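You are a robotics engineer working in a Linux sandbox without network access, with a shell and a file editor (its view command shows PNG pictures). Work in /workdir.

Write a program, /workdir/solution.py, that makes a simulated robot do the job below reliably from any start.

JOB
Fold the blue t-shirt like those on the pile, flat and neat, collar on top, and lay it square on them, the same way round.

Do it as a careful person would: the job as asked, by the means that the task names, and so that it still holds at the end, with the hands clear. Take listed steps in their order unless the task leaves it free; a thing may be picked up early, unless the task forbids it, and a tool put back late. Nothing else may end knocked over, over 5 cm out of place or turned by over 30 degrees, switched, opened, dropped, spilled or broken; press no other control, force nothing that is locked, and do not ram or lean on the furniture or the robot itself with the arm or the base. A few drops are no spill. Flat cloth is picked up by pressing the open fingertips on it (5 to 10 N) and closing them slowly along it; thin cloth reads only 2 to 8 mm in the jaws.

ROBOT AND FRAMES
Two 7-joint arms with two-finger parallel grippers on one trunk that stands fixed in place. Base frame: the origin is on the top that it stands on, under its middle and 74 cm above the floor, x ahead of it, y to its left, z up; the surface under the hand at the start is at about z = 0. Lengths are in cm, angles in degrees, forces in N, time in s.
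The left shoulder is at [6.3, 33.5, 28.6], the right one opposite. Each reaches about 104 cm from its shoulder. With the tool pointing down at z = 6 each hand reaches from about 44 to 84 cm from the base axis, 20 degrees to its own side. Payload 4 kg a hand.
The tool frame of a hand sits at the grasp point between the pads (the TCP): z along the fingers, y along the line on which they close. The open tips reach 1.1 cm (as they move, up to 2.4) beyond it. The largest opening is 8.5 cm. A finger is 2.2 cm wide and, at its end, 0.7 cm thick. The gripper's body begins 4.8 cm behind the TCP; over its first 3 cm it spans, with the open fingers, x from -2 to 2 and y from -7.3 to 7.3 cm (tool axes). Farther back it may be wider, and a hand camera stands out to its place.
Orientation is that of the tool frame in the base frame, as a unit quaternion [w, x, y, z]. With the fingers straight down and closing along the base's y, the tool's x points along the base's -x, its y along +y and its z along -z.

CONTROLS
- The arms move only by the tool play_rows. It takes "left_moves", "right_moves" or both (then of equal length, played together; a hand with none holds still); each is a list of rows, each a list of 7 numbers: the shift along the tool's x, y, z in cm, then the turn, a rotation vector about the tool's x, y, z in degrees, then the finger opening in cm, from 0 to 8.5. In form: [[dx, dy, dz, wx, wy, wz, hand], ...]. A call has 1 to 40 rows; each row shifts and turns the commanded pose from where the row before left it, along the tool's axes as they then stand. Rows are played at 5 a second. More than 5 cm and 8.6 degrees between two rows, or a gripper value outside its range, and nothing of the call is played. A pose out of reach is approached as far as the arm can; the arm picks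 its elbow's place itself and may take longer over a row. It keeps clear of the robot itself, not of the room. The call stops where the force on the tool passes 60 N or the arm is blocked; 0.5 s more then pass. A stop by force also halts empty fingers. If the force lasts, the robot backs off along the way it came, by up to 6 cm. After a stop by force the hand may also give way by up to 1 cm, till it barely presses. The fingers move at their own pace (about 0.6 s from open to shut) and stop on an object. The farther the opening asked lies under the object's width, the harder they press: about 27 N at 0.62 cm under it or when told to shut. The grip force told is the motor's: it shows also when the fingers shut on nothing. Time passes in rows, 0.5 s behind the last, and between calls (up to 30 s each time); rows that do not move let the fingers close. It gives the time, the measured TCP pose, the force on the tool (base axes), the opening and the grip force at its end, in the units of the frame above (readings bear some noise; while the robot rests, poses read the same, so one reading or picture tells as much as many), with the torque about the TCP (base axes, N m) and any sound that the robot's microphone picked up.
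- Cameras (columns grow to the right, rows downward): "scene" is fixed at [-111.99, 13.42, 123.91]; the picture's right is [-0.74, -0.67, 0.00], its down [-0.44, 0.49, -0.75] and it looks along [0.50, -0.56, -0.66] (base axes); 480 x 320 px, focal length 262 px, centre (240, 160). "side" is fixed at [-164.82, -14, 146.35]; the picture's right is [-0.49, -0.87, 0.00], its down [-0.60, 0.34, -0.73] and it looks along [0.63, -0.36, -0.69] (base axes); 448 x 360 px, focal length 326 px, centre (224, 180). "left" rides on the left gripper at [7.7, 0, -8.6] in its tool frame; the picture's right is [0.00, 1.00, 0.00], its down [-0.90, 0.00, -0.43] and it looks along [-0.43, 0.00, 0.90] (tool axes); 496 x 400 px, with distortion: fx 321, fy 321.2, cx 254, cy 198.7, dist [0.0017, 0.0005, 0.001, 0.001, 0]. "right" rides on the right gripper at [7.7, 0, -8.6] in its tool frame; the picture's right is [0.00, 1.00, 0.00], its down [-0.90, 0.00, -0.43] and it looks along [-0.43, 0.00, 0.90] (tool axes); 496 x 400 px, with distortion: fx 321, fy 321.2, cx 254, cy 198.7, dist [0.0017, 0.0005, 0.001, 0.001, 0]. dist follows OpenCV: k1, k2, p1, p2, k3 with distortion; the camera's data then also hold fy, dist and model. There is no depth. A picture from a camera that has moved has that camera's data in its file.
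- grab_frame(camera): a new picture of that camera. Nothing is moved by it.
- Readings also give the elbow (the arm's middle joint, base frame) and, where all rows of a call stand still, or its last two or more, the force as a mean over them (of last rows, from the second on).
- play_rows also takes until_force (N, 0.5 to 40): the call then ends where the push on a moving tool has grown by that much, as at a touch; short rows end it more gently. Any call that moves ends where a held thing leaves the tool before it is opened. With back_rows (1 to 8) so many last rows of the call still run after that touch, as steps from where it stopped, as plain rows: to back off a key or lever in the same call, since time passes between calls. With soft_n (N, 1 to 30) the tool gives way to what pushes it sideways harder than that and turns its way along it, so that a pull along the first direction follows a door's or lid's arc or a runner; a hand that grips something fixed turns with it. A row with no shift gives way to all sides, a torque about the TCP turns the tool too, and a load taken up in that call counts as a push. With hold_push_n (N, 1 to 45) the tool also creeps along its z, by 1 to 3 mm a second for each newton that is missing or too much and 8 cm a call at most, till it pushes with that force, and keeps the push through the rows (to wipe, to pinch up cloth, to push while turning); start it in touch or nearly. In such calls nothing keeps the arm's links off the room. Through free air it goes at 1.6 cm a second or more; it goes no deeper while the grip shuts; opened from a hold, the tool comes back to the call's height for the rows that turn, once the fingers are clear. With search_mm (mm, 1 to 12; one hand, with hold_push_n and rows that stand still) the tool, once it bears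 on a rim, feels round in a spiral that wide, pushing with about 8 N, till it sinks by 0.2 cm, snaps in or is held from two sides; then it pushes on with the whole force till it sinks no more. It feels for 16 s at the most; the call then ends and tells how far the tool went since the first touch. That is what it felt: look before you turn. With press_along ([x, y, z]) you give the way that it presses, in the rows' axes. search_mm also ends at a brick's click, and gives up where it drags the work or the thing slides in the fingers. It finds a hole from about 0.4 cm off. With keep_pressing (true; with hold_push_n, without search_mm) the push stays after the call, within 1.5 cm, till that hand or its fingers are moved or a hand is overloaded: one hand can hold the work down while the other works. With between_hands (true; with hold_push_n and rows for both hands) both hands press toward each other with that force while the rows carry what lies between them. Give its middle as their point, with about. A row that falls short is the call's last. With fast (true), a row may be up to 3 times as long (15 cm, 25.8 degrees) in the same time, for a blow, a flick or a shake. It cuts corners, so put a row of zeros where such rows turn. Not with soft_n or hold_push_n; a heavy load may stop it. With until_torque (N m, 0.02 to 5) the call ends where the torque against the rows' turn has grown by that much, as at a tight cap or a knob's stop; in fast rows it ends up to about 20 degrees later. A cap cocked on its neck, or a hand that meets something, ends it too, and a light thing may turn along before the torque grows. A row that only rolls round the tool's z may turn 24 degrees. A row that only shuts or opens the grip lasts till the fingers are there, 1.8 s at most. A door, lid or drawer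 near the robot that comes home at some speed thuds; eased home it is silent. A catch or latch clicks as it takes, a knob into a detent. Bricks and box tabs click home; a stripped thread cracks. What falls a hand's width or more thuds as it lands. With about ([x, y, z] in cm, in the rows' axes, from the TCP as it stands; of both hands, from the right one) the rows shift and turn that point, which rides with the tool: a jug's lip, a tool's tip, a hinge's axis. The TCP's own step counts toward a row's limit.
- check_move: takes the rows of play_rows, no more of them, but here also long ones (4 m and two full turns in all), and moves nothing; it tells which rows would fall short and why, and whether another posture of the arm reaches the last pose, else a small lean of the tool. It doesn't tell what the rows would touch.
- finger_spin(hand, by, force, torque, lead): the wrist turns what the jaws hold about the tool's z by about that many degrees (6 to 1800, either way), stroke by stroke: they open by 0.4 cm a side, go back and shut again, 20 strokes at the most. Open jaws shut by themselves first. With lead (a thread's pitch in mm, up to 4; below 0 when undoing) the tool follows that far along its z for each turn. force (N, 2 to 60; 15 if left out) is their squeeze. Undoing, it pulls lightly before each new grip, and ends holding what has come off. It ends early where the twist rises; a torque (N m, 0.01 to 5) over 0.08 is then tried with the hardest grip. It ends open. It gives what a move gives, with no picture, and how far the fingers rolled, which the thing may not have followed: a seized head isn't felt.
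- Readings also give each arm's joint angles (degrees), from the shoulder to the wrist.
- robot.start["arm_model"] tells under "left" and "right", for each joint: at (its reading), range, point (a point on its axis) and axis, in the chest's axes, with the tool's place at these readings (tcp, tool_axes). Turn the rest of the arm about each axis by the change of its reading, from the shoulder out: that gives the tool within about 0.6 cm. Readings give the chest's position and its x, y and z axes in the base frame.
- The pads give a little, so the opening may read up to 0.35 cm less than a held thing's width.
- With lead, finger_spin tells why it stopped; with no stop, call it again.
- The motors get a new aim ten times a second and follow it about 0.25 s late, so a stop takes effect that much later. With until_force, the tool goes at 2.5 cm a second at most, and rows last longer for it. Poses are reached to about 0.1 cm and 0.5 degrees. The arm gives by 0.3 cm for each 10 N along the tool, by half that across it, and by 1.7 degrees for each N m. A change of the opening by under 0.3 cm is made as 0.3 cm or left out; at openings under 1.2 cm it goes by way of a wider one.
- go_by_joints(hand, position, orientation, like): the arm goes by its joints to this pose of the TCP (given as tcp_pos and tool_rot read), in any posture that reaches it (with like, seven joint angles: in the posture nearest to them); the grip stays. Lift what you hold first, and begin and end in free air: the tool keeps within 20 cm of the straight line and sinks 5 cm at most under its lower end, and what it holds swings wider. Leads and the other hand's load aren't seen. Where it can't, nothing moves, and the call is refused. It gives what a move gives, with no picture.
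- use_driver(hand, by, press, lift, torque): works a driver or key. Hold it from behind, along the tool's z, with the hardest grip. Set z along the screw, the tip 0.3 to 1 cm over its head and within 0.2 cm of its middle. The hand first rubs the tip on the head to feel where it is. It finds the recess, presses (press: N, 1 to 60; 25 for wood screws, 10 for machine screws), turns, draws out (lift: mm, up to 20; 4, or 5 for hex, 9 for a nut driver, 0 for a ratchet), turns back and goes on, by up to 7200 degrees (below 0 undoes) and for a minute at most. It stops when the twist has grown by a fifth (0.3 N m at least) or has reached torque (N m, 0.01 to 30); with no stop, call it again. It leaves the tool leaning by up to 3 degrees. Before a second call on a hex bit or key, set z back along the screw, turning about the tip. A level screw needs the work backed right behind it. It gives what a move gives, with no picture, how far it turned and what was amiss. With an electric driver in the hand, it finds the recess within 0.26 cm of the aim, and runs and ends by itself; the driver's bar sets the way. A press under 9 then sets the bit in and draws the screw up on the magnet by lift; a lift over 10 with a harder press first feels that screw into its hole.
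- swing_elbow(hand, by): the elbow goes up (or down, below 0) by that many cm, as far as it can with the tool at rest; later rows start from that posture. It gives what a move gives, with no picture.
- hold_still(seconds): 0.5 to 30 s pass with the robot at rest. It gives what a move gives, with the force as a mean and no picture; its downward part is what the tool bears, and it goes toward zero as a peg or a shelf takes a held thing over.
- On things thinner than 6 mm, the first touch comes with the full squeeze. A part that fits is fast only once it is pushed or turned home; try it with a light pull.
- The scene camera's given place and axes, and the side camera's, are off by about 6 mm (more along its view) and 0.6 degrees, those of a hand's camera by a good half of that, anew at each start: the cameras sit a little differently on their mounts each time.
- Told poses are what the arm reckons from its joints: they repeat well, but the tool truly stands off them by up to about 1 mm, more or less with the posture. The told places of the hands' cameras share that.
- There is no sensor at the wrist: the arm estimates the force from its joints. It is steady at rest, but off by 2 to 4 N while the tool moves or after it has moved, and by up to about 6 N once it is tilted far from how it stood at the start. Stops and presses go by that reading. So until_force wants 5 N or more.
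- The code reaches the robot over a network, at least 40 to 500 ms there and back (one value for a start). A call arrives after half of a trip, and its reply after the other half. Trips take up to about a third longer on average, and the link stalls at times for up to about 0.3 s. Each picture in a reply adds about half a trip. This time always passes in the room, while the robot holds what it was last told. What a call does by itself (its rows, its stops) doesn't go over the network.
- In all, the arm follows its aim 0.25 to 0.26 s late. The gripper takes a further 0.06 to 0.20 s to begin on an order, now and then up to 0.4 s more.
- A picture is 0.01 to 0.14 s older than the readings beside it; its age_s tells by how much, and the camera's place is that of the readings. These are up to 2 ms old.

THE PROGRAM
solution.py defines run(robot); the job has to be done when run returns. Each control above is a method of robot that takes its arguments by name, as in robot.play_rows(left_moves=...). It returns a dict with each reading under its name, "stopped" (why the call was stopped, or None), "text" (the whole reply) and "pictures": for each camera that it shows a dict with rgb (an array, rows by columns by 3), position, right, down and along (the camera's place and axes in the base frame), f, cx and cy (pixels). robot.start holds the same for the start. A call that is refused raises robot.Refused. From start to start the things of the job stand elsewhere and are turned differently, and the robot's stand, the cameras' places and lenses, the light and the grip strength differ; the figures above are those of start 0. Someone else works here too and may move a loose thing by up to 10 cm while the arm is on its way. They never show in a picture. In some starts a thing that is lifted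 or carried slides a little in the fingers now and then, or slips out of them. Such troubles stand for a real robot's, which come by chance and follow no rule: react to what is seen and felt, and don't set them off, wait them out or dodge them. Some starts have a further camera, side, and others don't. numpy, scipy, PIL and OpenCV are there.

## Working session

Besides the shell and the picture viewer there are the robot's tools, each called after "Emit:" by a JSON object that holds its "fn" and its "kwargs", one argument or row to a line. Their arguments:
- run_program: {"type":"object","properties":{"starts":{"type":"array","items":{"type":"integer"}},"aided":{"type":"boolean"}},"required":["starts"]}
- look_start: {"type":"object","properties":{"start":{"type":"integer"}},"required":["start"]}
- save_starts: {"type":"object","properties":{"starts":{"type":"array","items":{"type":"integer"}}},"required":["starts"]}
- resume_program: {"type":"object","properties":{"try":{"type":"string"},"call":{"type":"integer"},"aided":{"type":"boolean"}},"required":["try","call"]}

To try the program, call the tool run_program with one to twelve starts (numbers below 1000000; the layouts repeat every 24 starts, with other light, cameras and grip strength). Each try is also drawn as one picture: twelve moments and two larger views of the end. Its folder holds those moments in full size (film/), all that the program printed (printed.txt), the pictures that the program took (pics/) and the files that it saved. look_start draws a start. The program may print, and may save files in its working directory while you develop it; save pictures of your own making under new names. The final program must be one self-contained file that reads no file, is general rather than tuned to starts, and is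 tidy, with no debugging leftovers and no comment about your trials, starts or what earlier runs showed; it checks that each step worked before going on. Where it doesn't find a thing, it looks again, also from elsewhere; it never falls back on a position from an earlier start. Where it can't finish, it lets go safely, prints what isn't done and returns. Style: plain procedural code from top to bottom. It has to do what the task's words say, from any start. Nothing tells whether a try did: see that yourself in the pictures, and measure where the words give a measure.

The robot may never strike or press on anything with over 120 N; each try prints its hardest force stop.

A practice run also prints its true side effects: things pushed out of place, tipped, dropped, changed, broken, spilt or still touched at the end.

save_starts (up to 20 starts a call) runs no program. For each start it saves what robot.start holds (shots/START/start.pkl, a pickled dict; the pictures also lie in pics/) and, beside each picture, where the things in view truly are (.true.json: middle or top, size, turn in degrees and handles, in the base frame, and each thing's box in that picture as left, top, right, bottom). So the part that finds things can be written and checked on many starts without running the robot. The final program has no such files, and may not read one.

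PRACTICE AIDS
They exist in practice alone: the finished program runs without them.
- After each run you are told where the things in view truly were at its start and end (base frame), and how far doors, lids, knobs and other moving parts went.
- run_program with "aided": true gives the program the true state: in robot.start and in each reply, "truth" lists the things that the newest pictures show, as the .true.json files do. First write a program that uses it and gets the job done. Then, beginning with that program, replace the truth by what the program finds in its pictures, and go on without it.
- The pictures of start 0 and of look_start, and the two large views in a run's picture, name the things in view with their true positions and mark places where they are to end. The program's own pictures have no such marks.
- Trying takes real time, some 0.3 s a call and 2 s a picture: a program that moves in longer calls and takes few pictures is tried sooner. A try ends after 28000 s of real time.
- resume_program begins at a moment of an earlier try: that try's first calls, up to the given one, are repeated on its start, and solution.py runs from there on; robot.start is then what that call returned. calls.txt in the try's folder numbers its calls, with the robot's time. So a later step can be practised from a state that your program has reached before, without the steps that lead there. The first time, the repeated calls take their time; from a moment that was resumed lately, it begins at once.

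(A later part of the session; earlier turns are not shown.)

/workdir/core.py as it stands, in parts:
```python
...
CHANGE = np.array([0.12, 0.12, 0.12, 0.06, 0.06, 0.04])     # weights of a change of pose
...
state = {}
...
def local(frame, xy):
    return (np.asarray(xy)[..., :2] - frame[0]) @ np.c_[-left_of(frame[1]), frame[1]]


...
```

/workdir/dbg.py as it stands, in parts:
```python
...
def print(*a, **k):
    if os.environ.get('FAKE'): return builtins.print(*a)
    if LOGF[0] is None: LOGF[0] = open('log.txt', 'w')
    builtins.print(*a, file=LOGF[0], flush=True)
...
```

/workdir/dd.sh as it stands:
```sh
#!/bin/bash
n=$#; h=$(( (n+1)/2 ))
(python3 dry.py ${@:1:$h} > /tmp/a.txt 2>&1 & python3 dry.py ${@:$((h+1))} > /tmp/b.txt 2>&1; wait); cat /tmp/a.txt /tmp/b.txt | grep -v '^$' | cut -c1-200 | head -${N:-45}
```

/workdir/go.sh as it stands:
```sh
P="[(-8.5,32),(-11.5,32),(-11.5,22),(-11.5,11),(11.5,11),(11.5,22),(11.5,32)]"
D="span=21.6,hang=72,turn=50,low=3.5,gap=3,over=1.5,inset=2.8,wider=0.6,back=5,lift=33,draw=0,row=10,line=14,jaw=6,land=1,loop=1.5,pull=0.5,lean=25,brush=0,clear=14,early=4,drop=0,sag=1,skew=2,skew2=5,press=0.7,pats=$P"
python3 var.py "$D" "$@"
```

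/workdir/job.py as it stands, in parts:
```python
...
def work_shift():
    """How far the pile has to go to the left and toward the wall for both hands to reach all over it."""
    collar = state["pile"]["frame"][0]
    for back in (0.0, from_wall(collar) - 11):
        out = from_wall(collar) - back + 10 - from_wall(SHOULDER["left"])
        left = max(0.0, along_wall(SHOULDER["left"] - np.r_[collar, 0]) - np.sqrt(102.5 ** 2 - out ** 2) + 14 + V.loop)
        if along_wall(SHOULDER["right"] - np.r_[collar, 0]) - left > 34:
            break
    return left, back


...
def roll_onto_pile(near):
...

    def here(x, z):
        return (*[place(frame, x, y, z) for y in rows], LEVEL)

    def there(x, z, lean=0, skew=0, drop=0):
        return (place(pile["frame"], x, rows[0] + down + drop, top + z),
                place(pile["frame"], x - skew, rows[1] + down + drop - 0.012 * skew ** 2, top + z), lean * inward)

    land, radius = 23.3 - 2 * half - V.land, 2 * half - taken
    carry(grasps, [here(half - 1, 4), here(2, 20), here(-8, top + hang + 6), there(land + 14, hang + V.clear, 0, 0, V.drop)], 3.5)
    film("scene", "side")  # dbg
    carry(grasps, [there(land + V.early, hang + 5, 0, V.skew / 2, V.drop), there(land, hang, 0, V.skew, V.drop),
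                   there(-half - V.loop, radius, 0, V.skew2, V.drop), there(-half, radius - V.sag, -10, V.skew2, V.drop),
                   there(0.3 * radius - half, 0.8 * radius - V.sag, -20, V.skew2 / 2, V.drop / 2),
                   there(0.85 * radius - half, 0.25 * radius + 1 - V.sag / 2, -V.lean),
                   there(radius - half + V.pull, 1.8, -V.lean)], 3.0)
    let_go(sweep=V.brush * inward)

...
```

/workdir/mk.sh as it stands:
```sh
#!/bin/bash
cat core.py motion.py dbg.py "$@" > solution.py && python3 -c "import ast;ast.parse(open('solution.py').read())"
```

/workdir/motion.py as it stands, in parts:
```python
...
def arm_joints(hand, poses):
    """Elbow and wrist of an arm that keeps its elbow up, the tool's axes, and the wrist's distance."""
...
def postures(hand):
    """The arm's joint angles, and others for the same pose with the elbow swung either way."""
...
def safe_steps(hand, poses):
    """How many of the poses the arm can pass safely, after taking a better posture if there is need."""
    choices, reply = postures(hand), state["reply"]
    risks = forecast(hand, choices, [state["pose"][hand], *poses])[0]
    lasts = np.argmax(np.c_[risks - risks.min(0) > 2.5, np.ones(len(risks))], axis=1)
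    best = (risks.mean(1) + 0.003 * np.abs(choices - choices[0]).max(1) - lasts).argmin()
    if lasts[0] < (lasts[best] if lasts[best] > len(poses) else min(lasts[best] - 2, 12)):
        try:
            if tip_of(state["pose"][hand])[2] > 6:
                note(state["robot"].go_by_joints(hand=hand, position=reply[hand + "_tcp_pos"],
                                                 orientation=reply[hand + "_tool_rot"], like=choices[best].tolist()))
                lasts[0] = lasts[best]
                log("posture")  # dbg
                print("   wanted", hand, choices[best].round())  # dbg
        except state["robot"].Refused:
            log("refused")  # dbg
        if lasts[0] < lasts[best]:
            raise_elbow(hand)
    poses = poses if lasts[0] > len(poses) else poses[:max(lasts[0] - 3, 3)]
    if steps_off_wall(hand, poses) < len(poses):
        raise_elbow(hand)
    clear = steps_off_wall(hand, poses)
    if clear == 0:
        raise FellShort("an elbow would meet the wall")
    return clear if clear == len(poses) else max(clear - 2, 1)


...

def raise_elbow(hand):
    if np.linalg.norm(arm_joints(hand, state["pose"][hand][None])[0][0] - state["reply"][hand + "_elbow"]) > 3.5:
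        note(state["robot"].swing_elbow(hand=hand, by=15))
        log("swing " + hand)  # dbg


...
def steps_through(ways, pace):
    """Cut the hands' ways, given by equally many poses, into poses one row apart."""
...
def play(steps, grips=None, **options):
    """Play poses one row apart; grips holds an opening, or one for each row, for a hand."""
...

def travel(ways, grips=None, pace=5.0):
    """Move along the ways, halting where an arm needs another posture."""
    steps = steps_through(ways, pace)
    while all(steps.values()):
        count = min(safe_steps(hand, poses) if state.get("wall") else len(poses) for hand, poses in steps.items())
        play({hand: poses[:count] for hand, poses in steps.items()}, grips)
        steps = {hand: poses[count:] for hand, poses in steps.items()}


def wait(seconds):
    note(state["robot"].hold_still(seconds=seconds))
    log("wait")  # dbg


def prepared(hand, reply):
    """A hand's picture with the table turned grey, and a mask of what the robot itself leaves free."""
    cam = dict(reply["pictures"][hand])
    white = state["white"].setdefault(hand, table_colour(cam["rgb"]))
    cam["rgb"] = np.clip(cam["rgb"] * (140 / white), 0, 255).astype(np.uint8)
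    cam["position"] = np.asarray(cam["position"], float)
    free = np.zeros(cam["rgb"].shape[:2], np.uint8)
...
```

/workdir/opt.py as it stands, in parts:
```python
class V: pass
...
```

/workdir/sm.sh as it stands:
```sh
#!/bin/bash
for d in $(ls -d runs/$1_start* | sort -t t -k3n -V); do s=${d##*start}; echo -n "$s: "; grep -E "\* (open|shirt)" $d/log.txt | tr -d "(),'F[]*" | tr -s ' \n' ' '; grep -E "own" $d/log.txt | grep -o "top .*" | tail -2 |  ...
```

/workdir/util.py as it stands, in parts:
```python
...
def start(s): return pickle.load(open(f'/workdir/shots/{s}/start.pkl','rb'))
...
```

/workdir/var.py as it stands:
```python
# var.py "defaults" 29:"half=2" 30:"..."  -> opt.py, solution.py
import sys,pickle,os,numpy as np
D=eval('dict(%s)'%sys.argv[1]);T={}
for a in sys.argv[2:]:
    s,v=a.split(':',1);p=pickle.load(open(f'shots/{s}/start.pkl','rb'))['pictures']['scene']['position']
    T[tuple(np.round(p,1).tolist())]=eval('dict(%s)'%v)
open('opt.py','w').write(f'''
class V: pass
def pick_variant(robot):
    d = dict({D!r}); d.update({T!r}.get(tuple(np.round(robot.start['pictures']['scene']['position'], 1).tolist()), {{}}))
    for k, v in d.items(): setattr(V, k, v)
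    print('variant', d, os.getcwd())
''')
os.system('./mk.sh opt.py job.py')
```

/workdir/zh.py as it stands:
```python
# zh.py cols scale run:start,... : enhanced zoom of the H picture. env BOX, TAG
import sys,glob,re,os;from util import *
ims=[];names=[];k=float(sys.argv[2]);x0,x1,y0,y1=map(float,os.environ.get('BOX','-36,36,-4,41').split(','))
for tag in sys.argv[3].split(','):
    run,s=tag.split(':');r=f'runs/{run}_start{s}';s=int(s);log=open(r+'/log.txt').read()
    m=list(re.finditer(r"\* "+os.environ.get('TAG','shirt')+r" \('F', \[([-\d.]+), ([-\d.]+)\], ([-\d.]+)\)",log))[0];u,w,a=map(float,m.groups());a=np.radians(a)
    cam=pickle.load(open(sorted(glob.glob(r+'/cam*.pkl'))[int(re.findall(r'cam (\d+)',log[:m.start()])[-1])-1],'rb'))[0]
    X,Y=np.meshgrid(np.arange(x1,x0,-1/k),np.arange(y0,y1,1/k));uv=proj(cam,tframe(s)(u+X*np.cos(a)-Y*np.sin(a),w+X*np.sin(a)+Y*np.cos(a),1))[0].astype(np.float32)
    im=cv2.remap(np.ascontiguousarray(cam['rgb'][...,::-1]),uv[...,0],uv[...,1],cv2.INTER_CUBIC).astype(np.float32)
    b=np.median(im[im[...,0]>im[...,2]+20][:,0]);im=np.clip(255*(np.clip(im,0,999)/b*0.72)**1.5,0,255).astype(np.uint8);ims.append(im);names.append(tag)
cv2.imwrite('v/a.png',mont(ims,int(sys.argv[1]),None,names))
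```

```bash
cd /workdir && grep -v "^  File\|^    [a-z~]" runs/036_start16/log.txt | tail -8 | head -3 | cut -c1-600; python3 -c "
import pickle
s=pickle.load(open('shots/0/start.pkl','rb'));print(s['arm_model']['right']['range'],s['arm_model']['left']['range'])"; for r in 035 036; do for d in runs/${r}_start*; do echo -n "$d "; grep -A1 " wait .* 7[23]\.[0-9]\]" $d/log.txt | tail -1 | cut -c1-120; done; done
```

```text
   plan left [11, 3, 2, 1, 6, 6, 1, 0, 0, 0, 0, 0, 0, 0, 0, 0, 0, 0, 0] worst [67.7, 9.9, 72.5] [ 75.  15. 157.]
[392s t=56.7] play  l:[68.7, 4.7, 73.0] [60, 15, 157] Fz-1.3 o0.28 r:[25.4, 5.1, 73.1] [60, 15, 332] Fz-5.2 o0.32 right hand out of reach, approached as far as the arm can: row 5 (row 5: joint 1 at its end (1 is at the shoulder); short by 0.4 cm and 0.0 degrees)
      J [54, -11, -16, 66, 60, 102, -20] dE3 c3 [175, -28, 94, 36, 73, 79, 112] dE11 c2 lerr97 w15 rerr98 w52
[[-175.0, 175.0], [-126.0, 126.0], [-175.0, 175.0], [2.0, 145.0], [-175.0, 175.0], [-117.0, 117.0], [-175.0, 175.0]] [[-175.0, 175.0], [-126.0, 126.0], [-175.0, 175.0], [2.0, 145.0], [-175.0, 175.0], [-117.0, 117.0], [-175.0, 175.0]]
runs/035_start0       J [60, -6, -27, 60, 61, 106, -26] dE2 c7 [8, 10, -27, 45, 33, 72, 122] dE3 c0
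runs/035_start11       J [98, -7, 3, 62, 68, 110, -130] dE1 c6 [20, 5, 7, 53, 0, 61, 146] dE0 c0
runs/035_start12       J [82, -5, -10, 60, 65, 110, -29] dE0 c9 [56, 9, 42, 47, 10, 68, 133] dE3 c0
runs/035_start13       J [72, -5, -18, 59, 64, 108, -32] dE1 c9 [22, 4, 9, 53, -2, 61, 146] dE0 c0
runs/035_start14       J [103, -7, 6, 61, 68, 112, -126] dE1 c8 [33, 5, 23, 53, -4, 62, 144] dE1 c0
runs/035_start15       J [57, -3, 50, 50, -20, 82, -30] dE2 c0 [40, 2, 49, 40, -21, 95, 140] dE1 c1
runs/035_start16       J [59, -7, -26, 61, 60, 105, -34] dE3 c7 [133, -17, 85, 54, 42, 68, 118] dE10 c0
runs/035_start18       J [60, -6, -27, 60, 61, 106, -30] dE2 c7 [19, 4, 8, 53, -3, 60, 145] dE0 c0
runs/035_start19       J [100, -7, 4, 60, 68, 111, -125] dE1 c8 [39, 4, 30, 54, -6, 61, 144] dE1 c0
runs/035_start2       J [67, -6, -21, 59, 62, 106, -27] dE1 c5 [10, 10, -23, 45, 31, 72, 119] dE2 c0
runs/035_start3       J [58, -2, 52, 49, -22, 83, -46] dE1 c0 [23, 3, 30, 38, -20, 94, 126] dE0 c1
runs/035_start6       J [63, -8, -23, 61, 60, 106, -33] dE3 c12 [33, 4, 20, 54, -2, 61, 137] dE0 c0
runs/036_start0       J [68, -6, -20, 60, 62, 107, -26] dE2 c7 [7, 10, -29, 45, 34, 72, 121] dE3 c0
runs/036_start11       J [102, -6, 7, 60, 68, 111, -129] dE1 c6 [45, 9, 28, 46, 14, 69, 127] dE2 c0
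runs/036_start12       J [77, -5, -13, 59, 64, 108, -28] dE0 c5 [38, 8, 18, 47, 17, 68, 131] dE1 c0
runs/036_start13       J [70, -5, -19, 60, 63, 108, -33] dE1 c7 [24, 4, 11, 52, -2, 62, 147] dE0 c0
runs/036_start14       J [104, -6, 8, 60, 68, 111, -126] dE1 c5 [41, 5, 32, 53, -6, 61, 145] dE1 c0
runs/036_start15       J [58, -3, 50, 49, -19, 82, -30] dE2 c0 [104, -12, 73, 41, 17, 93, 124] dE8 c0
runs/036_start16       J [60, -8, -26, 61, 59, 106, -33] dE3 c12 [133, -17, 84, 55, 43, 67, 117] dE10 c0
runs/036_start18       J [54, -6, -32, 60, 60, 106, -29] dE3 c12 [24, 4, 12, 53, -2, 61, 143] dE0 c0
runs/036_start19       J [102, -7, 5, 61, 69, 112, -125] dE1 c9 [38, 4, 29, 54, -6, 61, 144] dE1 c0
runs/036_start2       J [63, -6, -24, 60, 61, 106, -27] dE2 c8 [11, 11, -24, 43, 33, 73, 118] dE3 c0
runs/036_start3       J [61, -2, 54, 50, -20, 82, -47] dE1 c0 [28, 2, 37, 40, -21, 94, 127] dE0 c1
runs/036_start6       J [64, -8, -22, 61, 60, 106, -33] dE3 c8 [26, 5, 13, 52, -2, 61, 137] dE0 c0
```

```bash
cd /workdir && python3 - <<'E'
s=open('job.py').read()
s=s.replace("there(land + 14, hang + V.clear, 0, 0, V.drop)], 3.5)","there(land + 14, hang + clear, 0, 0, drop)], 3.5)")
s=s.replace("V.drop","drop")
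s=s.replace('''    land, radius =''','''    sideways = np.clip(abs(local(pile["frame"], frame[0])[1]) / 18, 0.4, 1)
    clear, drop = V.clear * sideways, V.drop * sideways
    land, radius =''')
s=s.replace("np.sqrt(102.5 ** 2","np.sqrt(V.reach ** 2")
open('job.py','w').write(s)
g=open('go.sh').read()
g=g.replace('gap=3,over=1.5','gap=4,over=1.2,reach=102.5').replace('drop=0','drop=0.8').replace('skew=2,skew2=5','skew=2.5,skew2=4.5')
open('go.sh','w').write(g)
m=open('motion.py').read()
a=m.index('def travel(');b=m.index('def wait(')
m=m[:a]+'''def travel(ways, grips=None, pace=5.0):
    """Move along the ways, halting where an arm needs another posture and skipping what it cannot reach."""
    steps, setbacks = steps_through(ways, pace), 0
    while all(steps.values()):
        count = min(safe_steps(hand, poses) if state.get("wall") else len(poses) for hand, poses in steps.items())
        try:
            play({hand: poses[:count] for hand, poses in steps.items()}, grips)
        except FellShort:
            setbacks += 1
            away = sum(np.linalg.norm((np.array(poses[:count]) - state["pose"][hand]) * CHANGE, axis=1) for hand, poses in steps.items())
            rest = {hand: poses[away.argmin() + 1 + setbacks // 2:] for hand, poses in steps.items()}
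            if setbacks > 5 or not all(rest.values()):
                raise
            for hand in steps:
                raise_elbow(hand)
            steps, count = steps_through(rest, 1.3 * pace), 0
        steps = {hand: poses[count:] for hand, poses in steps.items()}


'''+m[b:]
m=m.replace('''    choices, reply = postures(hand), state["reply"]
''','''    raise_elbow(hand, 8.0)
    choices, reply = postures(hand), state["reply"]
''')
m=m.replace('''def raise_elbow(hand):
    if np.linalg.norm(arm_joints(hand, state["pose"][hand][None])[0][0] - state["reply"][hand + "_elbow"]) > 3.5:''','''def raise_elbow(hand, slack=3.5):
    if np.linalg.norm(arm_joints(hand, state["pose"][hand][None])[0][0] - state["reply"][hand + "_elbow"]) > slack:''')
open('motion.py','w').write(m)
E
ls shots | tr '\n' ' '; B="loop=0.5,skew2=5.5,reach=103.3"; bash go.sh 4:"$B" 5:"$B" 9:"$B" 22:"$B" 23:"$B"; N=70 ./dd.sh 1 8 10 17 20 21 3 4 5 9 22 23
```

```text
0 1 10 11 12 13 14 15 16 17 18 19 2 20 21 22 23 24 25 26 27 28 29 3 30 31 32 33 34 35 36 37 38 39 4 40 41 42 43 44 45 46 47 5 6 7 8 9 ===== 1 A
* shift 12.0 * wait 45 * centre 55.0 
   !! push_pile>go {'rwall': 0.9} 
   !! push_pile {'rwall': 0.9} 
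 sim t 190 postures 0 cpu 16
===== 8 A
* shift 12.0 * wait 45 * centre 57.0 
   !! push_pile>go {'rwall': 0.9} 
   !! push_pile {'rwall': 0.9} 
 sim t 188 postures 0 cpu 16
===== 10 A
* shift 12.0 * wait 30 * centre 56.0 
   !! spread_out>carry {'rq1': 3.7} 
   !! spread_out>let_go {'rq1': 3.5} 
   !! push_pile>go {'rwall': 0.9} 
   !! push_pile {'rwall': 0.9} 
 sim t 213 postures 3 cpu 15
===== 17 A
* shift 12.0 * wait 30 * centre 57.0 
   !! push_pile>go {'rwall': 0.9} 
   !! push_pile {'rwall': 0.9} 
 sim t 190 postures 0 cpu 16
===== 20 A
* shift 12.0 * wait 30 * centre 57.0 
   !! push_pile>go {'rwall': 0.9} 
   !! push_pile {'rwall': 0.9} 
 sim t 190 postures 0 cpu 16
===== 21 A
* shift 12.0 * wait 30 * centre 57.0 
   !! spread_out>carry {'arms': 4.3} 
   !! spread_out>let_go {'arms': 4.8} 
   !! push_pile>go {'rwall': 0.9} 
   !! push_pile {'rwall': 0.9} 
 sim t 189 postures 0 cpu 15
===== 3 A
* shift 12.0 * wait 30 * centre 56.0 
   !! push_pile>go {'rwall': 0.9} 
   !! push_pile {'rwall': 0.9} 
 sim t 198 postures 1 cpu 16
===== 4 B
* shift 16.0 * wait 15 * centre 50.0 
 sim t 160 postures 2 cpu 15
===== 5 B
* shift 17.0 * wait 15 * centre 49.0 
 sim t 183 postures 1 cpu 15
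===== 9 B
* shift 16.0 * wait 15 * centre 49.0 
 sim t 167 postures 2 cpu 15
===== 22 B
* shift 12.0 * wait 30 * centre 45.0 
   !! fold_hem_under>take_fold>go {'arms': 0.5} 
 sim t 156 postures 0 cpu 15
===== 23 B
* shift 11.0 * wait 30 * centre 44.0 
 sim t 162 postures 1 cpu 15
```

Emit:
{"fn": "run_program", "kwargs": {
  "starts": [1,8,10,17,20,21,3,4,5,9,22,23],
  "aided": true
}}

```text
start 1: the program ran to its end; ended at 211 s after 91 calls; force stops 0; side effects: none; picture: runs/037_start1/film.png
truly, at the start (base frame, cm): blue t-shirt middle [29.4, -17.0, 3.3], its own corners (two of the hem, then the upper outer ends) [[14.9, -33.3, 0.2], [22.5, 2.8, 0.2], [41.6, -12.4, 0.1], [36.8, -23.8, 0.1]], the middle of its top edge [32.8, -18.4, 7.3], 25% lying open; folded blue t-shirt middle [19.8, -57.8, 2.9], turned -93.0 degrees; folded blue t-shirt middle [21.5, -57.9, 0.9], turned -96.0 degrees
truly, at the end (base frame, cm): blue t-shirt middle [17.7, -56.7, 5.0], its own corners (two of the hem, then the upper outer ends) [[27.8, -51.3, 5.3], [28.6, -60.6, 4.3], [23.2, -52.4, 4.0], [23.0, -58.5, 5.5]], the middle of its top edge [36.2, -57.5, 4.1], 30% lying open; folded blue t-shirt middle [19.3, -56.4, 2.9], turned -93.0 degrees; folded blue t-shirt middle [20.8, -55.8, 0.9], turned -93.0 degrees

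start 8: the program ran to its end; ended at 259 s after 96 calls; force stops 0; side effects: none; picture: runs/037_start8/film.png
truly, at the start (base frame, cm): blue t-shirt middle [27.9, -13.8, 3.3], its own corners (two of the hem, then the upper outer ends) [[18.3, -33.3, 0.2], [16.0, 3.6, 0.2], [38.4, -6.1, 0.1], [36.9, -18.3, 0.1]], the middle of its top edge [31.6, -14.2, 7.3], 25% lying open; folded blue t-shirt middle [16.1, -59.0, 2.9], turned -89.0 degrees; folded blue t-shirt middle [17.8, -58.4, 0.9], turned -91.0 degrees; yellow plug middle [29.2, -86.0, 0.6], turned -90.0 degrees
truly, at the end (base frame, cm): blue t-shirt middle [13.8, -58.4, 5.0], its own corners (two of the hem, then the upper outer ends) [[26.9, -52.5, 4.1], [25.0, -59.2, 4.3], [19.1, -51.8, 4.0], [18.4, -61.2, 5.6]], the middle of its top edge [32.5, -57.8, 4.1], 30% lying open; folded blue t-shirt middle [16.1, -58.5, 2.9], turned -89.0 degrees; folded blue t-shirt middle [17.5, -58.5, 0.9], turned -89.0 degrees

start 10: the program ran to its end; ended at 225 s after 99 calls; force stops 0; side effects: none; picture: runs/037_start10/film.png
truly, at the start (base frame, cm): blue t-shirt middle [28.7, -14.5, 3.3], its own corners (two of the hem, then the upper outer ends) [[19.0, -34.0, 0.2], [16.9, 2.9, 0.2], [39.3, -6.9, 0.1], [37.6, -19.1, 0.1]], the middle of its top edge [32.4, -15.0, 7.3], 25% lying open; folded blue t-shirt middle [17.8, -59.1, 2.9], turned -90.0 degrees; folded blue t-shirt middle [19.5, -58.8, 0.9], turned -93.0 degrees
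truly, at the end (base frame, cm): blue t-shirt middle [15.6, -59.2, 5.0], its own corners (two of the hem, then the upper outer ends) [[27.4, -52.6, 4.2], [27.4, -60.8, 4.3], [23.4, -54.3, 4.0], [19.3, -62.5, 4.9]], the middle of its top edge [33.5, -58.6, 4.1], 30% lying open; folded blue t-shirt middle [17.0, -58.4, 2.9], turned -90.0 degrees; folded blue t-shirt middle [18.6, -57.7, 0.9], turned -91.0 degrees

start 17: the program ran to its end; ended at 224 s after 91 calls; force stops 0; side effects: none; picture: runs/037_start17/film.png
truly, at the start (base frame, cm): blue t-shirt middle [26.2, -13.7, 3.3], its own corners (two of the hem, then the upper outer ends) [[17.3, -33.6, 0.2], [13.6, 3.1, 0.2], [36.4, -5.6, 0.1], [35.3, -17.9, 0.1]], the middle of its top edge [29.9, -14.0, 7.3], 25% lying open; folded blue t-shirt middle [18.3, -58.6, 2.9], turned -89.0 degrees; folded blue t-shirt middle [20.0, -58.2, 0.9], turned -92.0 degrees
truly, at the end (base frame, cm): blue t-shirt middle [16.0, -58.0, 5.0], its own corners (two of the hem, then the upper outer ends) [[25.7, -49.2, 4.7], [28.8, -60.8, 4.1], [23.5, -53.2, 4.0], [19.4, -61.6, 4.7]], the middle of its top edge [33.3, -57.5, 4.1], 30% lying open; folded blue t-shirt middle [17.5, -57.6, 2.9], turned -90.0 degrees; folded blue t-shirt middle [19.0, -57.7, 0.9], turned -91.0 degrees

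start 20: the program ran to its end; ended at 214 s after 94 calls; force stops 0; side effects: none; picture: runs/037_start20/film.png
truly, at the start (base frame, cm): blue t-shirt middle [31.1, -18.5, 3.3], its own corners (two of the hem, then the upper outer ends) [[20.0, -37.2, 0.2], [20.6, -0.3, 0.2], [42.3, -11.7, 0.1], [39.7, -23.7, 0.1]], the middle of its top edge [34.8, -19.2, 7.3], 25% lying open; folded blue t-shirt middle [17.3, -59.6, 2.9], turned -89.0 degrees; folded blue t-shirt middle [19.0, -59.1, 0.9], turned -91.0 degrees; yellow plug middle [29.2, -86.0, 0.6], turned -90.0 degrees; yellow plug middle [29.2, -91.2, 0.6], turned -90.0 degrees
truly, at the end (base frame, cm): blue t-shirt middle [14.8, -59.1, 5.0], its own corners (two of the hem, then the upper outer ends) [[28.9, -53.7, 4.7], [28.3, -61.2, 4.1], [20.6, -54.0, 4.0], [19.6, -63.2, 5.1]], the middle of its top edge [32.8, -58.5, 4.2], 29% lying open; folded blue t-shirt middle [16.0, -58.6, 2.9], turned -88.0 degrees; folded blue t-shirt middle [17.4, -57.3, 0.9], turned -89.0 degrees

start 21: the program ran to its end; ended at 220 s after 91 calls; force stops 0; side effects: none; picture: runs/037_start21/film.png
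truly, at the start (base frame, cm): blue t-shirt middle [30.2, -16.4, 3.3], its own corners (two of the hem, then the upper outer ends) [[20.9, -36.2, 0.2], [17.9, 0.6, 0.2], [40.6, -8.6, 0.1], [39.2, -20.8, 0.1]], the middle of its top edge [33.9, -16.8, 7.3], 25% lying open; folded blue t-shirt middle [16.7, -58.9, 2.9], turned -89.0 degrees; folded blue t-shirt middle [18.4, -58.4, 0.9], turned -91.0 degrees
truly, at the end (base frame, cm): blue t-shirt middle [14.5, -57.9, 5.0], its own corners (two of the hem, then the upper outer ends) [[26.7, -52.5, 4.4], [25.8, -58.7, 4.4], [21.1, -51.4, 4.0], [19.6, -60.5, 5.2]], the middle of its top edge [33.5, -57.7, 4.1], 30% lying open; folded blue t-shirt middle [16.2, -57.9, 2.9], turned -89.0 degrees; folded blue t-shirt middle [17.6, -57.3, 0.9], turned -90.0 degrees

start 3: the program ran to its end; ended at 225 s after 91 calls; force stops 0; side effects: none; picture: runs/037_start3/film.png
truly, at the start (base frame, cm): blue t-shirt middle [30.5, -18.6, 3.3], its own corners (two of the hem, then the upper outer ends) [[19.4, -37.3, 0.2], [20.0, -0.4, 0.2], [41.6, -11.8, 0.1], [39.1, -23.8, 0.1]], the middle of its top edge [34.2, -19.4, 7.3], 25% lying open; folded blue t-shirt middle [16.7, -58.9, 2.9], turned -89.0 degrees; folded blue t-shirt middle [18.4, -58.4, 0.9], turned -91.0 degrees
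truly, at the end (base frame, cm): blue t-shirt middle [14.3, -58.1, 5.0], its own corners (two of the hem, then the upper outer ends) [[27.6, -54.0, 4.1], [26.0, -62.2, 4.4], [20.4, -53.3, 4.0], [21.0, -61.8, 5.7]], the middle of its top edge [33.1, -57.9, 4.1], 29% lying open; folded blue t-shirt middle [16.0, -57.7, 2.9], turned -90.0 degrees; folded blue t-shirt middle [17.3, -56.9, 0.9], turned -90.0 degrees

start 4: the program ran to its end; ended at 207 s after 83 calls; force stops 0; side effects: none; picture: runs/037_start4/film.png
truly, at the start (base frame, cm): blue t-shirt middle [40.6, -24.0, 3.3], its own corners (two of the hem, then the upper outer ends) [[46.4, -45.0, 0.2], [20.2, -19.0, 0.2], [43.3, -11.3, 0.1], [50.3, -21.4, 0.1]], the middle of its top edge [43.6, -21.8, 7.3], 25% lying open; folded blue t-shirt middle [57.7, -60.8, 2.9], turned -42.0 degrees; folded blue t-shirt middle [58.3, -59.2, 0.9], turned -45.0 degrees
truly, at the end (base frame, cm): blue t-shirt middle [57.3, -62.1, 5.0], its own corners (two of the hem, then the upper outer ends) [[63.0, -50.6, 5.5], [65.8, -57.3, 4.5], [56.9, -54.9, 4.0], [65.0, -59.6, 4.9]], the middle of its top edge [69.5, -47.2, 4.0], 30% lying open; folded blue t-shirt middle [57.4, -61.7, 2.9], turned -43.0 degrees; folded blue t-shirt middle [58.2, -59.9, 0.9], turned -43.0 degrees

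start 5: the program ran to its end; ended at 197 s after 84 calls; force stops 0; side effects: none; picture: runs/037_start5/film.png
truly, at the start (base frame, cm): blue t-shirt middle [36.2, -25.6, 3.3], its own corners (two of the hem, then the upper outer ends) [[36.2, -47.4, 0.2], [17.9, -15.3, 0.2], [42.3, -14.1, 0.1], [46.3, -25.8, 0.1]], the middle of its top edge [39.7, -24.4, 7.3], 25% lying open; folded blue t-shirt middle [56.8, -60.3, 2.9], turned -48.0 degrees; folded blue t-shirt middle [58.0, -59.1, 0.9], turned -50.0 degrees
truly, at the end (base frame, cm): blue t-shirt middle [55.7, -62.2, 5.0], its own corners (two of the hem, then the upper outer ends) [[59.7, -51.8, 6.0], [64.9, -56.0, 4.0], [56.3, -55.1, 4.0], [63.5, -63.0, 4.9]], the middle of its top edge [68.9, -48.7, 4.1], 30% lying open; folded blue t-shirt middle [56.6, -60.9, 2.9], turned -48.0 degrees; folded blue t-shirt middle [57.9, -59.6, 0.9], turned -48.0 degrees

start 9: the program ran to its end; ended at 53 s after 24 calls; force stops 0; side effects: works tee is still touched; picture: runs/037_start9/film.png
truly, at the start (base frame, cm): blue t-shirt middle [36.0, -23.1, 3.3], its own corners (two of the hem, then the upper outer ends) [[41.5, -44.2, 0.2], [15.7, -17.7, 0.2], [39.0, -10.4, 0.1], [45.7, -20.7, 0.1]], the middle of its top edge [39.1, -21.0, 7.3], 25% lying open; folded blue t-shirt middle [57.9, -60.2, 2.9], turned -44.0 degrees; folded blue t-shirt middle [58.7, -58.6, 0.9], turned -46.0 degrees
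truly, at the end (base frame, cm): blue t-shirt middle [69.0, -23.9, 27.1], its own corners (two of the hem, then the upper outer ends) [[70.9, -16.8, 25.5], [64.8, -22.0, 68.3], [74.4, -29.1, 18.3], [74.5, -14.1, 0.9]], the middle of its top edge [71.9, -35.9, 4.2], 11% lying open
EXC Trouble('a move was stopped: stopped in row 32 (left hand): the held thing left the tool; the commanded pose is now the measured one')

start 22: the program ran to its end; ended at 201 s after 80 calls; force stops 0; side effects: none; picture: runs/037_start22/film.png
truly, at the start (base frame, cm): blue t-shirt middle [33.7, -20.2, 3.3], its own corners (two of the hem, then the upper outer ends) [[39.1, -41.3, 0.2], [13.4, -14.8, 0.2], [36.7, -7.5, 0.1], [43.4, -17.8, 0.1]], the middle of its top edge [36.8, -18.1, 7.3], 25% lying open; folded blue t-shirt middle [53.4, -58.2, 2.9], turned -44.0 degrees; folded blue t-shirt middle [54.3, -56.6, 0.9], turned -46.0 degrees
truly, at the end (base frame, cm): blue t-shirt middle [51.9, -59.7, 5.1], its own corners (two of the hem, then the upper outer ends) [[58.3, -46.4, 4.3], [61.4, -52.0, 4.1], [51.3, -52.2, 4.0], [57.7, -58.8, 5.2]], the middle of its top edge [64.6, -46.4, 4.1], 29% lying open; folded blue t-shirt middle [53.3, -59.0, 2.9], turned -43.0 degrees; folded blue t-shirt middle [54.2, -57.3, 0.9], turned -44.0 degrees

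start 23: the program ran to its end; ended at 109 s after 52 calls; force stops 0; side effects: works tee is still touched; picture: runs/037_start23/film.png
truly, at the start (base frame, cm): blue t-shirt middle [33.5, -22.7, 3.3], its own corners (two of the hem, then the upper outer ends) [[36.6, -44.2, 0.2], [13.9, -15.2, 0.2], [37.8, -10.4, 0.1], [43.4, -21.4, 0.1]], the middle of its top edge [36.8, -21.0, 7.3], 25% lying open; folded blue t-shirt middle [53.4, -58.2, 2.9], turned -43.0 degrees; folded blue t-shirt middle [54.2, -56.6, 0.9], turned -45.0 degrees
truly, at the end (base frame, cm): blue t-shirt middle [30.5, -16.6, 1.3], its own corners (two of the hem, then the upper outer ends) [[6.8, -11.8, 0.9], [40.5, -37.0, 3.8], [53.5, -27.3, 0.1], [19.6, 4.0, 0.1]], the middle of its top edge [46.7, 2.4, 0.2], 58% lying open; duster middle [-10.6, -12.3, 1.7], its own corners [[-10.7, -4.7, 0.1], [-3.1, -5.6, 1.1], [-14.5, -18.3, 0.1], [-21.3, -11.6, 0.1]], 24% lying open; folded blue t-shirt middle [54.2, -56.6, 0.9], turned -45.0 degrees; folded blue t-shirt middle [53.4, -58.2, 2.9], turned -43.0 degrees
EXC Trouble('a move was stopped: stopped in row 3 (left hand): the held thing left the tool; the commanded pose is now the measured one')
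```

```bash
cd /workdir && cp job.py job_037.py; python3 zm.py 037 5 8 1,3,8,10,17,20,21,4,5,22; ./sm.sh 037; for s in 9 23; do echo == $s; grep -v "^  File\|^    [a-z~ ]" runs/037_start$s/log.txt | tail -12 | cut -c1-260; done
```

```text
1:  open 55.7 5.5 0.8 19.16 19.97 58.3 64.2 shirt 55.8 7.2 1.1 36.2 1.2 0.0 top 9.8 top 8.1  o0.57 o0.63 o0.67 o0.63
3:  open 57.3 4.5 0.6 18.96 20.7 58.2 64.2 shirt 57.2 5.7 1.1 36.24 0.3 -0.8 top 8.8 top 7.6  o0.43 o0.61 o0.64 o0.87
4:  open 51.0 5.5 1.6 17.91 18.53 83.2 44.5 shirt 50.8 6.3 2.8 36.87 1.3 -0.3 top 9.6 top 7.5  o0.25 o0.53 o0.56 o0.45
5:  open 49.4 5.5 -2.1 18.62 19.86 82.2 43.7 shirt 47.7 7.2 -3.2 35.77 1.1 -0.5 top 9.8 top 8.4  o0.35 o0.32 o0.76 o0.68
8:  open 59.0 2.2 -0.9 20.48 21.2 59.6 64.0 shirt 58.9 4.0 -1.1 36.15 0.6 -0.8 top 8.6 top 7.2  o0.36 o0.44 o0.76 o0.84
9:  o0.52 o0.0 o0.48 o0.75<run_path>.Trouble: a move was stopped: stopped in row 32 (left hand): the held thing left the tool; the commanded pose  
10:  open 57.4 2.9 -1.8 19.26 21.14 60.1 64.7 shirt 57.2 4.5 -2.2 36.24 0.9 1.0 top 8.9 top 7.8  o0.65 o0.59 o0.8 o0.71
17:  open 57.3 3.7 0.2 19.04 20.64 59.4 64.5 shirt 58.0 4.8 1.1 35.31 0.3 1.5 top 9.4 top 7.7  o0.84 o0.32 o0.89 o0.72
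20:  open 58.5 2.6 -1.1 19.64 21.2 59.7 63.9 shirt 57.8 4.7 -2.1 34.77 0.3 -0.8 top 9.0 top 7.6  o0.59 o0.35 o0.81 o0.65
21:  open 59.8 4.0 1.6 20.56 20.86 58.4 64.1 shirt 59.8 5.7 1.7 36.38 0.5 -0.8 top 8.9 top 8.2  o0.65 o0.35 o0.68 o0.68
22:  open 46.7 4.5 1.3 20.52 20.47 78.8 43.8 shirt 47.0 5.7 2.4 35.32 0.8 -0.4 top 10.1 top 8.8  o0.49 o0.2 o0.72 o0.72
23:  open 46.9 7.6 0.5 20.2 20.1 79.7 43.5 top 73.1  o0.33 o0.3 o0.85 o0.55<run_path>.Trouble: a move was stopped: stopped in row 3 (left hand): the held thing left the tool; the commanded pose i 
== 9
   cam 6
   * corner [-0.3, -0.2]
[144s t=35.0] play  l:[40.4, 26.3, 17.5] [-15, -15, 75] Fz0.0 o0.48 r:[54.7, 45.5, 2.8] [-25, -5, 190] Fz8.6 o0.75
[157s t=36.1] wait  l:[40.4, 26.3, 17.5] [-15, -15, 75] Fz0.2 o0.48 r:[54.7, 45.5, 2.8] [-25, -5, 190] Fz8.7 o0.75
   * centre 49.05
[236s t=42.1] swing right  l:[40.4, 26.3, 17.5] [-15, -15, 75] Fz0.0 o0.48 r:[54.8, 45.5, 2.8] [-25, -5, 190] Fz9.0 o0.75 right hand out of reach, approached as far as the arm can: row 1
[257s t=44.0] play  l:[40.4, 27.0, 19.2] [-4, -4, 59] Fz-1.0 o0.48 r:[54.0, 46.1, 6.1] [-29, 22, 208] Fz0.4 o0.36
[280s t=45.9] swing right  l:[40.4, 27.0, 19.1] [-4, -4, 59] Fz-0.6 o0.48 r:[54.0, 46.1, 6.1] [-29, 22, 208] Fz-0.3 o0.36 right hand out of reach, approached as far as the arm can: row 1
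[367s t=53.1] play stopped in row 32 (left hand): the held thing left the tool; the commanded pose is now the measured one l:[69.2, 15.9, 70.9] [49, -5, 152] Fz0.3 o0.0 r:[26.4, 15.7, 70.7] [54, 0, 327] Fz-3.4 o0.36
Traceback (most recent call last):
<run_path>.Trouble: a move was stopped: stopped in row 32 (left hand): the held thing left the tool; the commanded pose is now the measured one

== 23
[735s t=95.8] play  l:[50.5, 26.2, 45.2] [16, 5, 226] Fz1.9 o8.51 r:[-7.3, 37.7, 43.6] [33, 35, 226] Fz-1.4 o8.51
   cam 7
   * open ('F', [46.9, 7.6], 0.5) 20.2 20.1 [79.7, 43.5]
[740s t=99.3] play  l:[66.2, 44.3, 11.2] [-13, 13, 136] Fz0.6 o3.96 r:[26.1, 44.0, 11.2] [-7, 6, 136] Fz0.7 o4.03
[765s t=102.9] play  l:[66.1, 44.3, 2.8] [-13, 12, 136] Fz4.2 o0.85 r:[26.1, 43.9, 2.8] [-6, 6, 136] Fz5.9 o0.55
[778s t=104.1] wait  l:[66.1, 44.3, 2.8] [-13, 12, 136] Fz4.2 o0.85 r:[26.1, 43.9, 2.8] [-6, 6, 136] Fz5.1 o0.55
[801s t=106.0] swing right  l:[66.1, 44.3, 2.8] [-13, 12, 136] Fz4.2 o0.85 r:[26.2, 43.9, 2.8] [-6, 6, 136] Fz4.0 o0.52 right hand out of reach, approached as far as the arm can: row 1
[818s t=107.5] swing right  l:[66.1, 44.3, 2.8] [-13, 12, 136] Fz4.2 o0.85 r:[26.2, 43.9, 2.8] [-6, 6, 136] Fz3.1 o0.52 right hand out of reach, approached as far as the arm can: row 1
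[834s t=108.8] play stopped in row 3 (left hand): the held thing left the tool; the commanded pose is now the measured one l:[66.4, 39.3, 10.2] [-13, 12, 136] Fz-1.0 o0.0 r:[26.1, 39.2, 10.2] [-7, 6, 136] Fz-2.4 o0.3
Traceback (most recent call last):
<run_path>.Trouble: a move was stopped: stopped in row 3 (left hand): the held thing left the tool; the commanded pose is now the measured one
```

View /workdir/v/a.png

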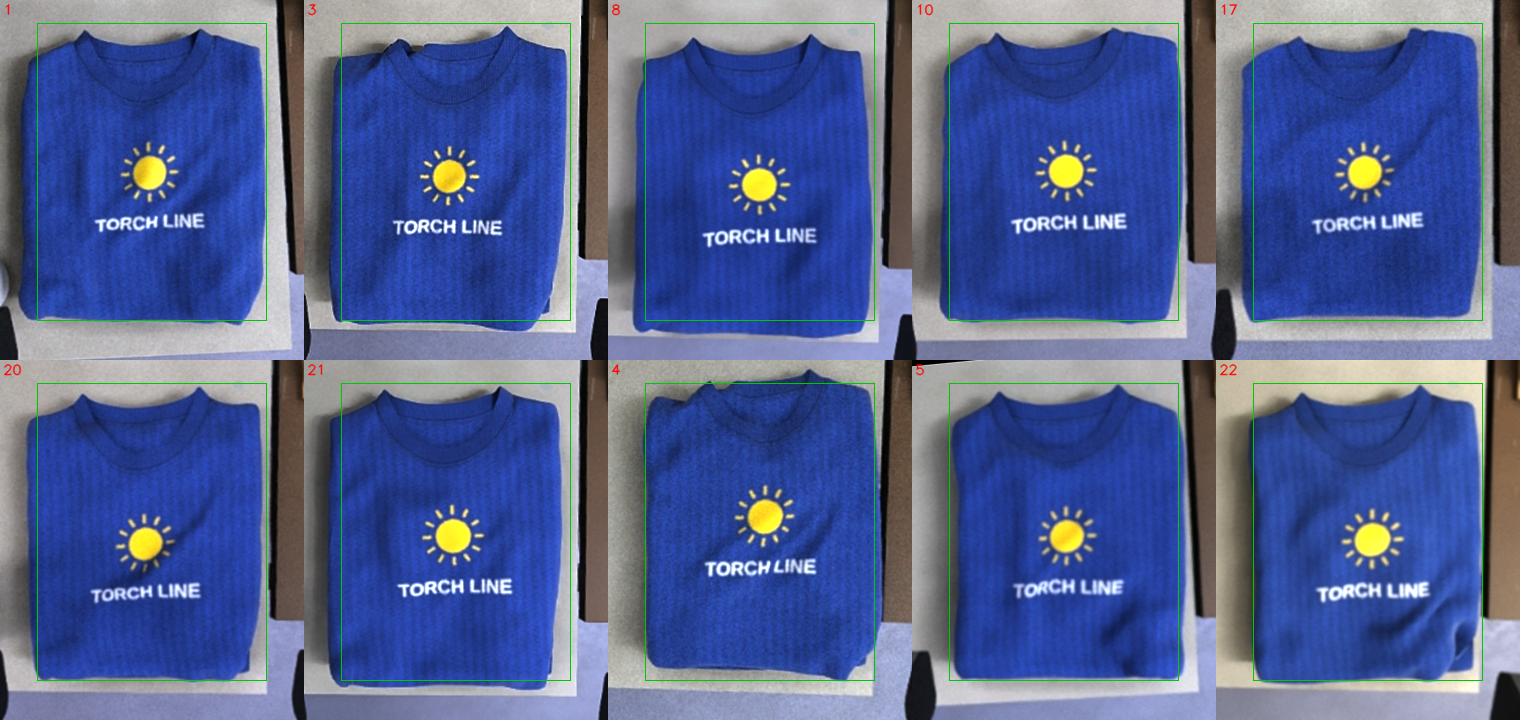

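```bash
cd /workdir; python3 zh.py 3 8 037:4,037:5,037:22,037:8,037:10,037:21; grep -h "shift" runs/037_start{4,5,22,8}/log.txt
```

```text
   * shift 16.33 0.0
   * shift 16.83 0.0
   * shift 11.9 0.0
   * shift 11.89 19.45
```

View /workdir/v/a.png

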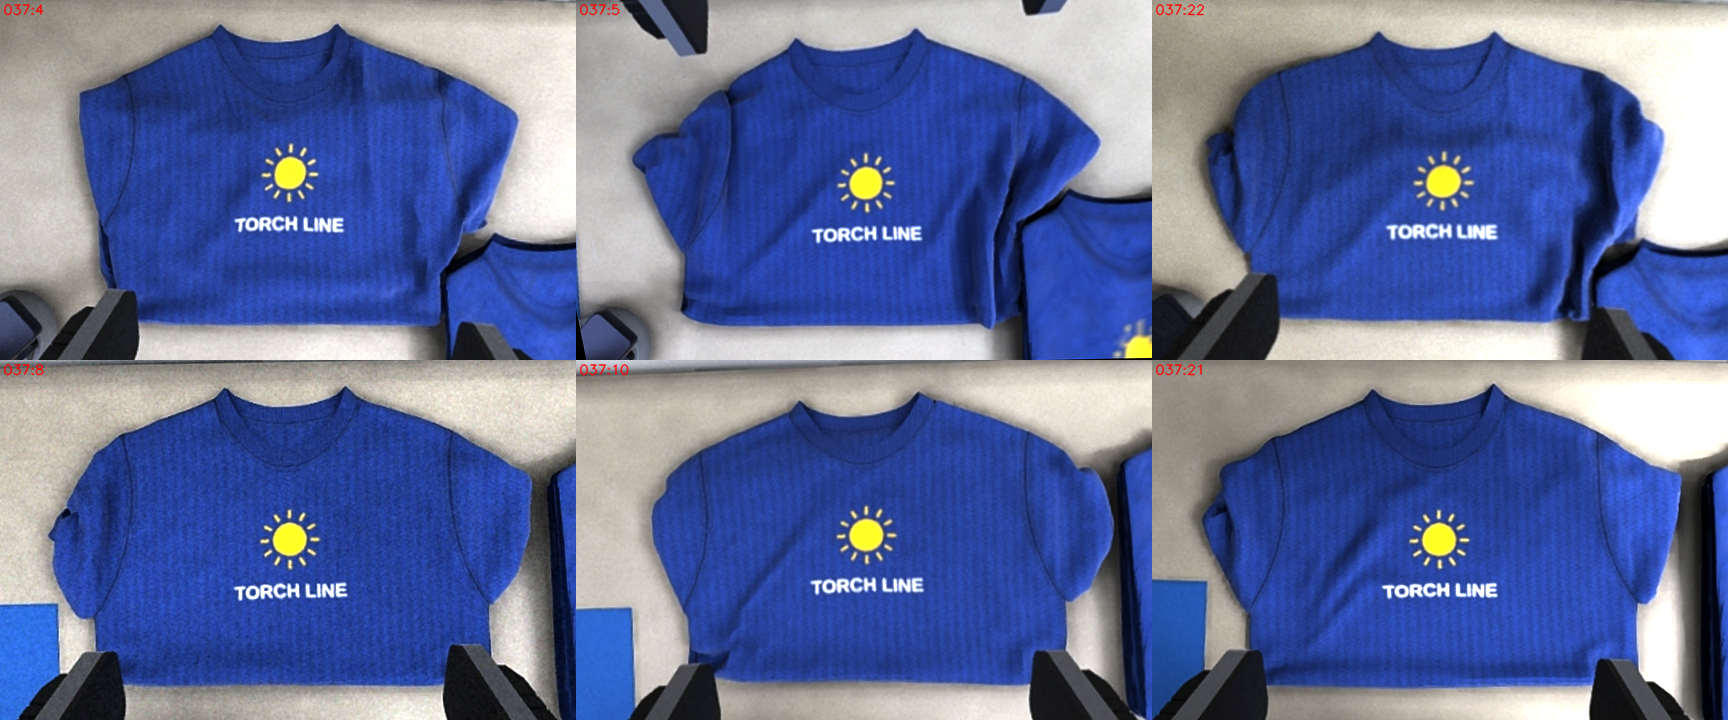

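```bash
cd /workdir && grep -v "^  File\|^    [a-z~ ]" runs/037_start9/log.txt | sed -n 12,30p | cut -c1-200; cat runs/037_start9/calls.txt | tail -8 | cut -c1-300; for r in 035 036 037; do for d in runs/${r}_start*; do echo -n "${d#runs/} "; grep " wait .* 7[23]\.[0-9]\]" $d/log.txt | grep -o " o[-0-9.]*" | tr -d '\n'; grep -B3 "centre" $d/log.txt | grep " wait " | grep -o "Fz[-0-9.]* o[-0-9.]*" | tr '\n' ' '; echo; done; done
```

```text
   true pile [-0.0, 46.0, 2.9] 1.0
   * shift 15.89 0.0
[13s t=15.2] play  l:[48.5, 30.0, 41.3] [-14, -14, 45] Fz0.6 o8.52 r:[-2.2, 46.3, 43.2] [10, -17, 120] Fz1.3 o0.0
[15s t=17.6] play  l:[45.3, 39.3, 43.2] [0, -20, 90] Fz0.2 o8.52 r:[-2.2, 46.3, 43.2] [10, -17, 120] Fz1.1 o0.0
   cam 4
   * corners [[[43.1, 61.0], 1.41], [[22.9, 46.3], 0.45], [[59.2, 46.0], 0.65]]
[20s t=20.9] play  l:[30.8, 42.6, 15.3] [1, -18, -30] Fz2.2 o8.52 r:[-2.2, 46.3, 43.2] [10, -17, 120] Fz1.2 o0.0
   cam 5
   * corner [-0.7, -0.0]
[40s t=24.4] play  l:[28.4, 46.5, 2.9] [24, -14, -30] Fz5.2 o0.52 r:[-2.2, 46.2, 43.2] [10, -17, 120] Fz1.1 o0.0
[48s t=25.5] wait  l:[28.4, 46.5, 2.9] [24, -14, -30] Fz5.1 o0.52 r:[-2.2, 46.3, 43.2] [10, -17, 120] Fz1.1 o0.0
   * wait 45
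[70s t=28.2] play  l:[40.4, 26.4, 17.5] [-15, -15, 75] Fz0.7 o0.48 r:[-2.2, 46.2, 43.2] [10, -17, 120] Fz1.2 o0.0
[102s t=31.4] play  l:[40.4, 26.3, 17.5] [-15, -15, 75] Fz0.2 o0.48 r:[58.4, 43.6, 15.6] [3, -15, 190] Fz0.0 o8.52
   cam 6
   * corner [-0.3, -0.2]
[144s t=35.0] play  l:[40.4, 26.3, 17.5] [-15, -15, 75] Fz0.0 o0.48 r:[54.7, 45.5, 2.8] [-25, -5, 190] Fz8.6 o0.75
[157s t=36.1] wait  l:[40.4, 26.3, 17.5] [-15, -15, 75] Fz0.2 o0.48 r:[54.7, 45.5, 2.8] [-25, -5, 190] Fz8.7 o0.75
   * centre 49.05
17 31.4 s play_rows
18 31.4 s grab_frame
19 35.0 s play_rows
20 36.1 s hold_still
21 42.1 s swing_elbow
22 44.0 s play_rows
23 45.9 s swing_elbow
24 53.1 s play_rows
035_start0  o0.23 o0.32Fz-1.2 o0.23 Fz7.9 o0.36 
035_start11  o0.28 o0.24Fz-1.5 o0.32 Fz6.2 o0.28 
035_start12  o0.4 o0.28Fz-2.8 o0.4 Fz6.7 o0.32 
035_start13  o0.29 o0.32Fz0.2 o0.29 Fz7.5 o0.32 
035_start14  o0.29 o0.29Fz0.9 o0.31 Fz7.7 o0.31 
035_start15  o0.23 o0.35Fz0.5 o0.23 Fz4.8 o0.35 
035_start16  o0.36 o0.44Fz-1.5 o0.36 Fz3.4 o0.48 
035_start18  o0.28 o0.28Fz-3.0 o0.28 Fz9.4 o0.32 
035_start19  o0.32 o0.28Fz0.3 o0.39 Fz6.9 o0.55 
035_start2  o0.25 o0.2Fz0.2 o0.28 Fz3.4 o0.2 
035_start3  o0.32 o0.23Fz-0.6 o0.35 Fz3.7 o0.23 
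035_start6  o0.36 o0.25Fz-3.7 o0.36 Fz6.4 o0.76 
036_start0  o0.2 o0.4Fz-0.3 o0.32 Fz8.0 o0.43 
036_start11  o0.21 o0.28Fz-0.9 o0.24 Fz5.8 o0.59 
036_start12  o0.36 o0.4Fz-0.7 o0.4 Fz7.0 o0.44 
036_start13  o0.29 o0.32Fz0.5 o0.32 Fz6.5 o0.36 
036_start14  o0.31 o0.29Fz0.8 o0.31 Fz5.9 o0.31 
036_start15  o0.23 o0.27Fz-0.7 o0.23 Fz6.5 o0.55 
036_start16  o0.28 o0.32Fz-2.2 o0.28 Fz3.0 o0.32 
036_start18  o0.2 o0.4Fz-3.7 o0.2 Fz8.9 o0.48 
036_start19  o0.28 o0.28Fz1.3 o0.32 Fz6.9 o0.87 
036_start2  o0.28 o0.25Fz0.5 o0.28 Fz4.0 o0.28 
036_start3  o0.35 o0.23Fz-1.6 o0.35 Fz3.9 o0.43 
036_start6  o0.31 o0.2Fz-2.0 o0.36 Fz5.8 o0.59 
037_start1  o0.23 o0.36Fz2.8 o0.23 Fz7.5 o0.36 
037_start10  o0.32 o0.24Fz-1.1 o0.48 Fz6.5 o0.24 
037_start17  o0.2 o0.24Fz0.2 o0.2 Fz6.9 o0.48 
037_start20  o0.41 o0.19Fz-0.4 o0.43 Fz6.1 o0.24 
037_start21  o0.35 o0.35Fz-0.8 o0.4 Fz4.2 o0.6 
037_start22  o0.23 o0.29Fz-0.6 o0.43 Fz4.3 o0.49 
037_start23  o0.33 o0.3Fz-1.4 o0.37 Fz1.8 o0.37 
037_start3  o0.43 o0.32Fz-0.9 o0.49 Fz2.9 o0.41 
037_start4  o0.25 o0.31Fz-0.5 o0.28 Fz4.4 o0.36 
037_start5  o0.24 o0.24Fz-1.2 o0.43 Fz7.3 o0.24 
037_start8  o0.36 o0.24Fz-1.3 o0.36 Fz5.9 o0.28 
037_start9 Fz0.2 o0.48 Fz8.7 o0.75 
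```

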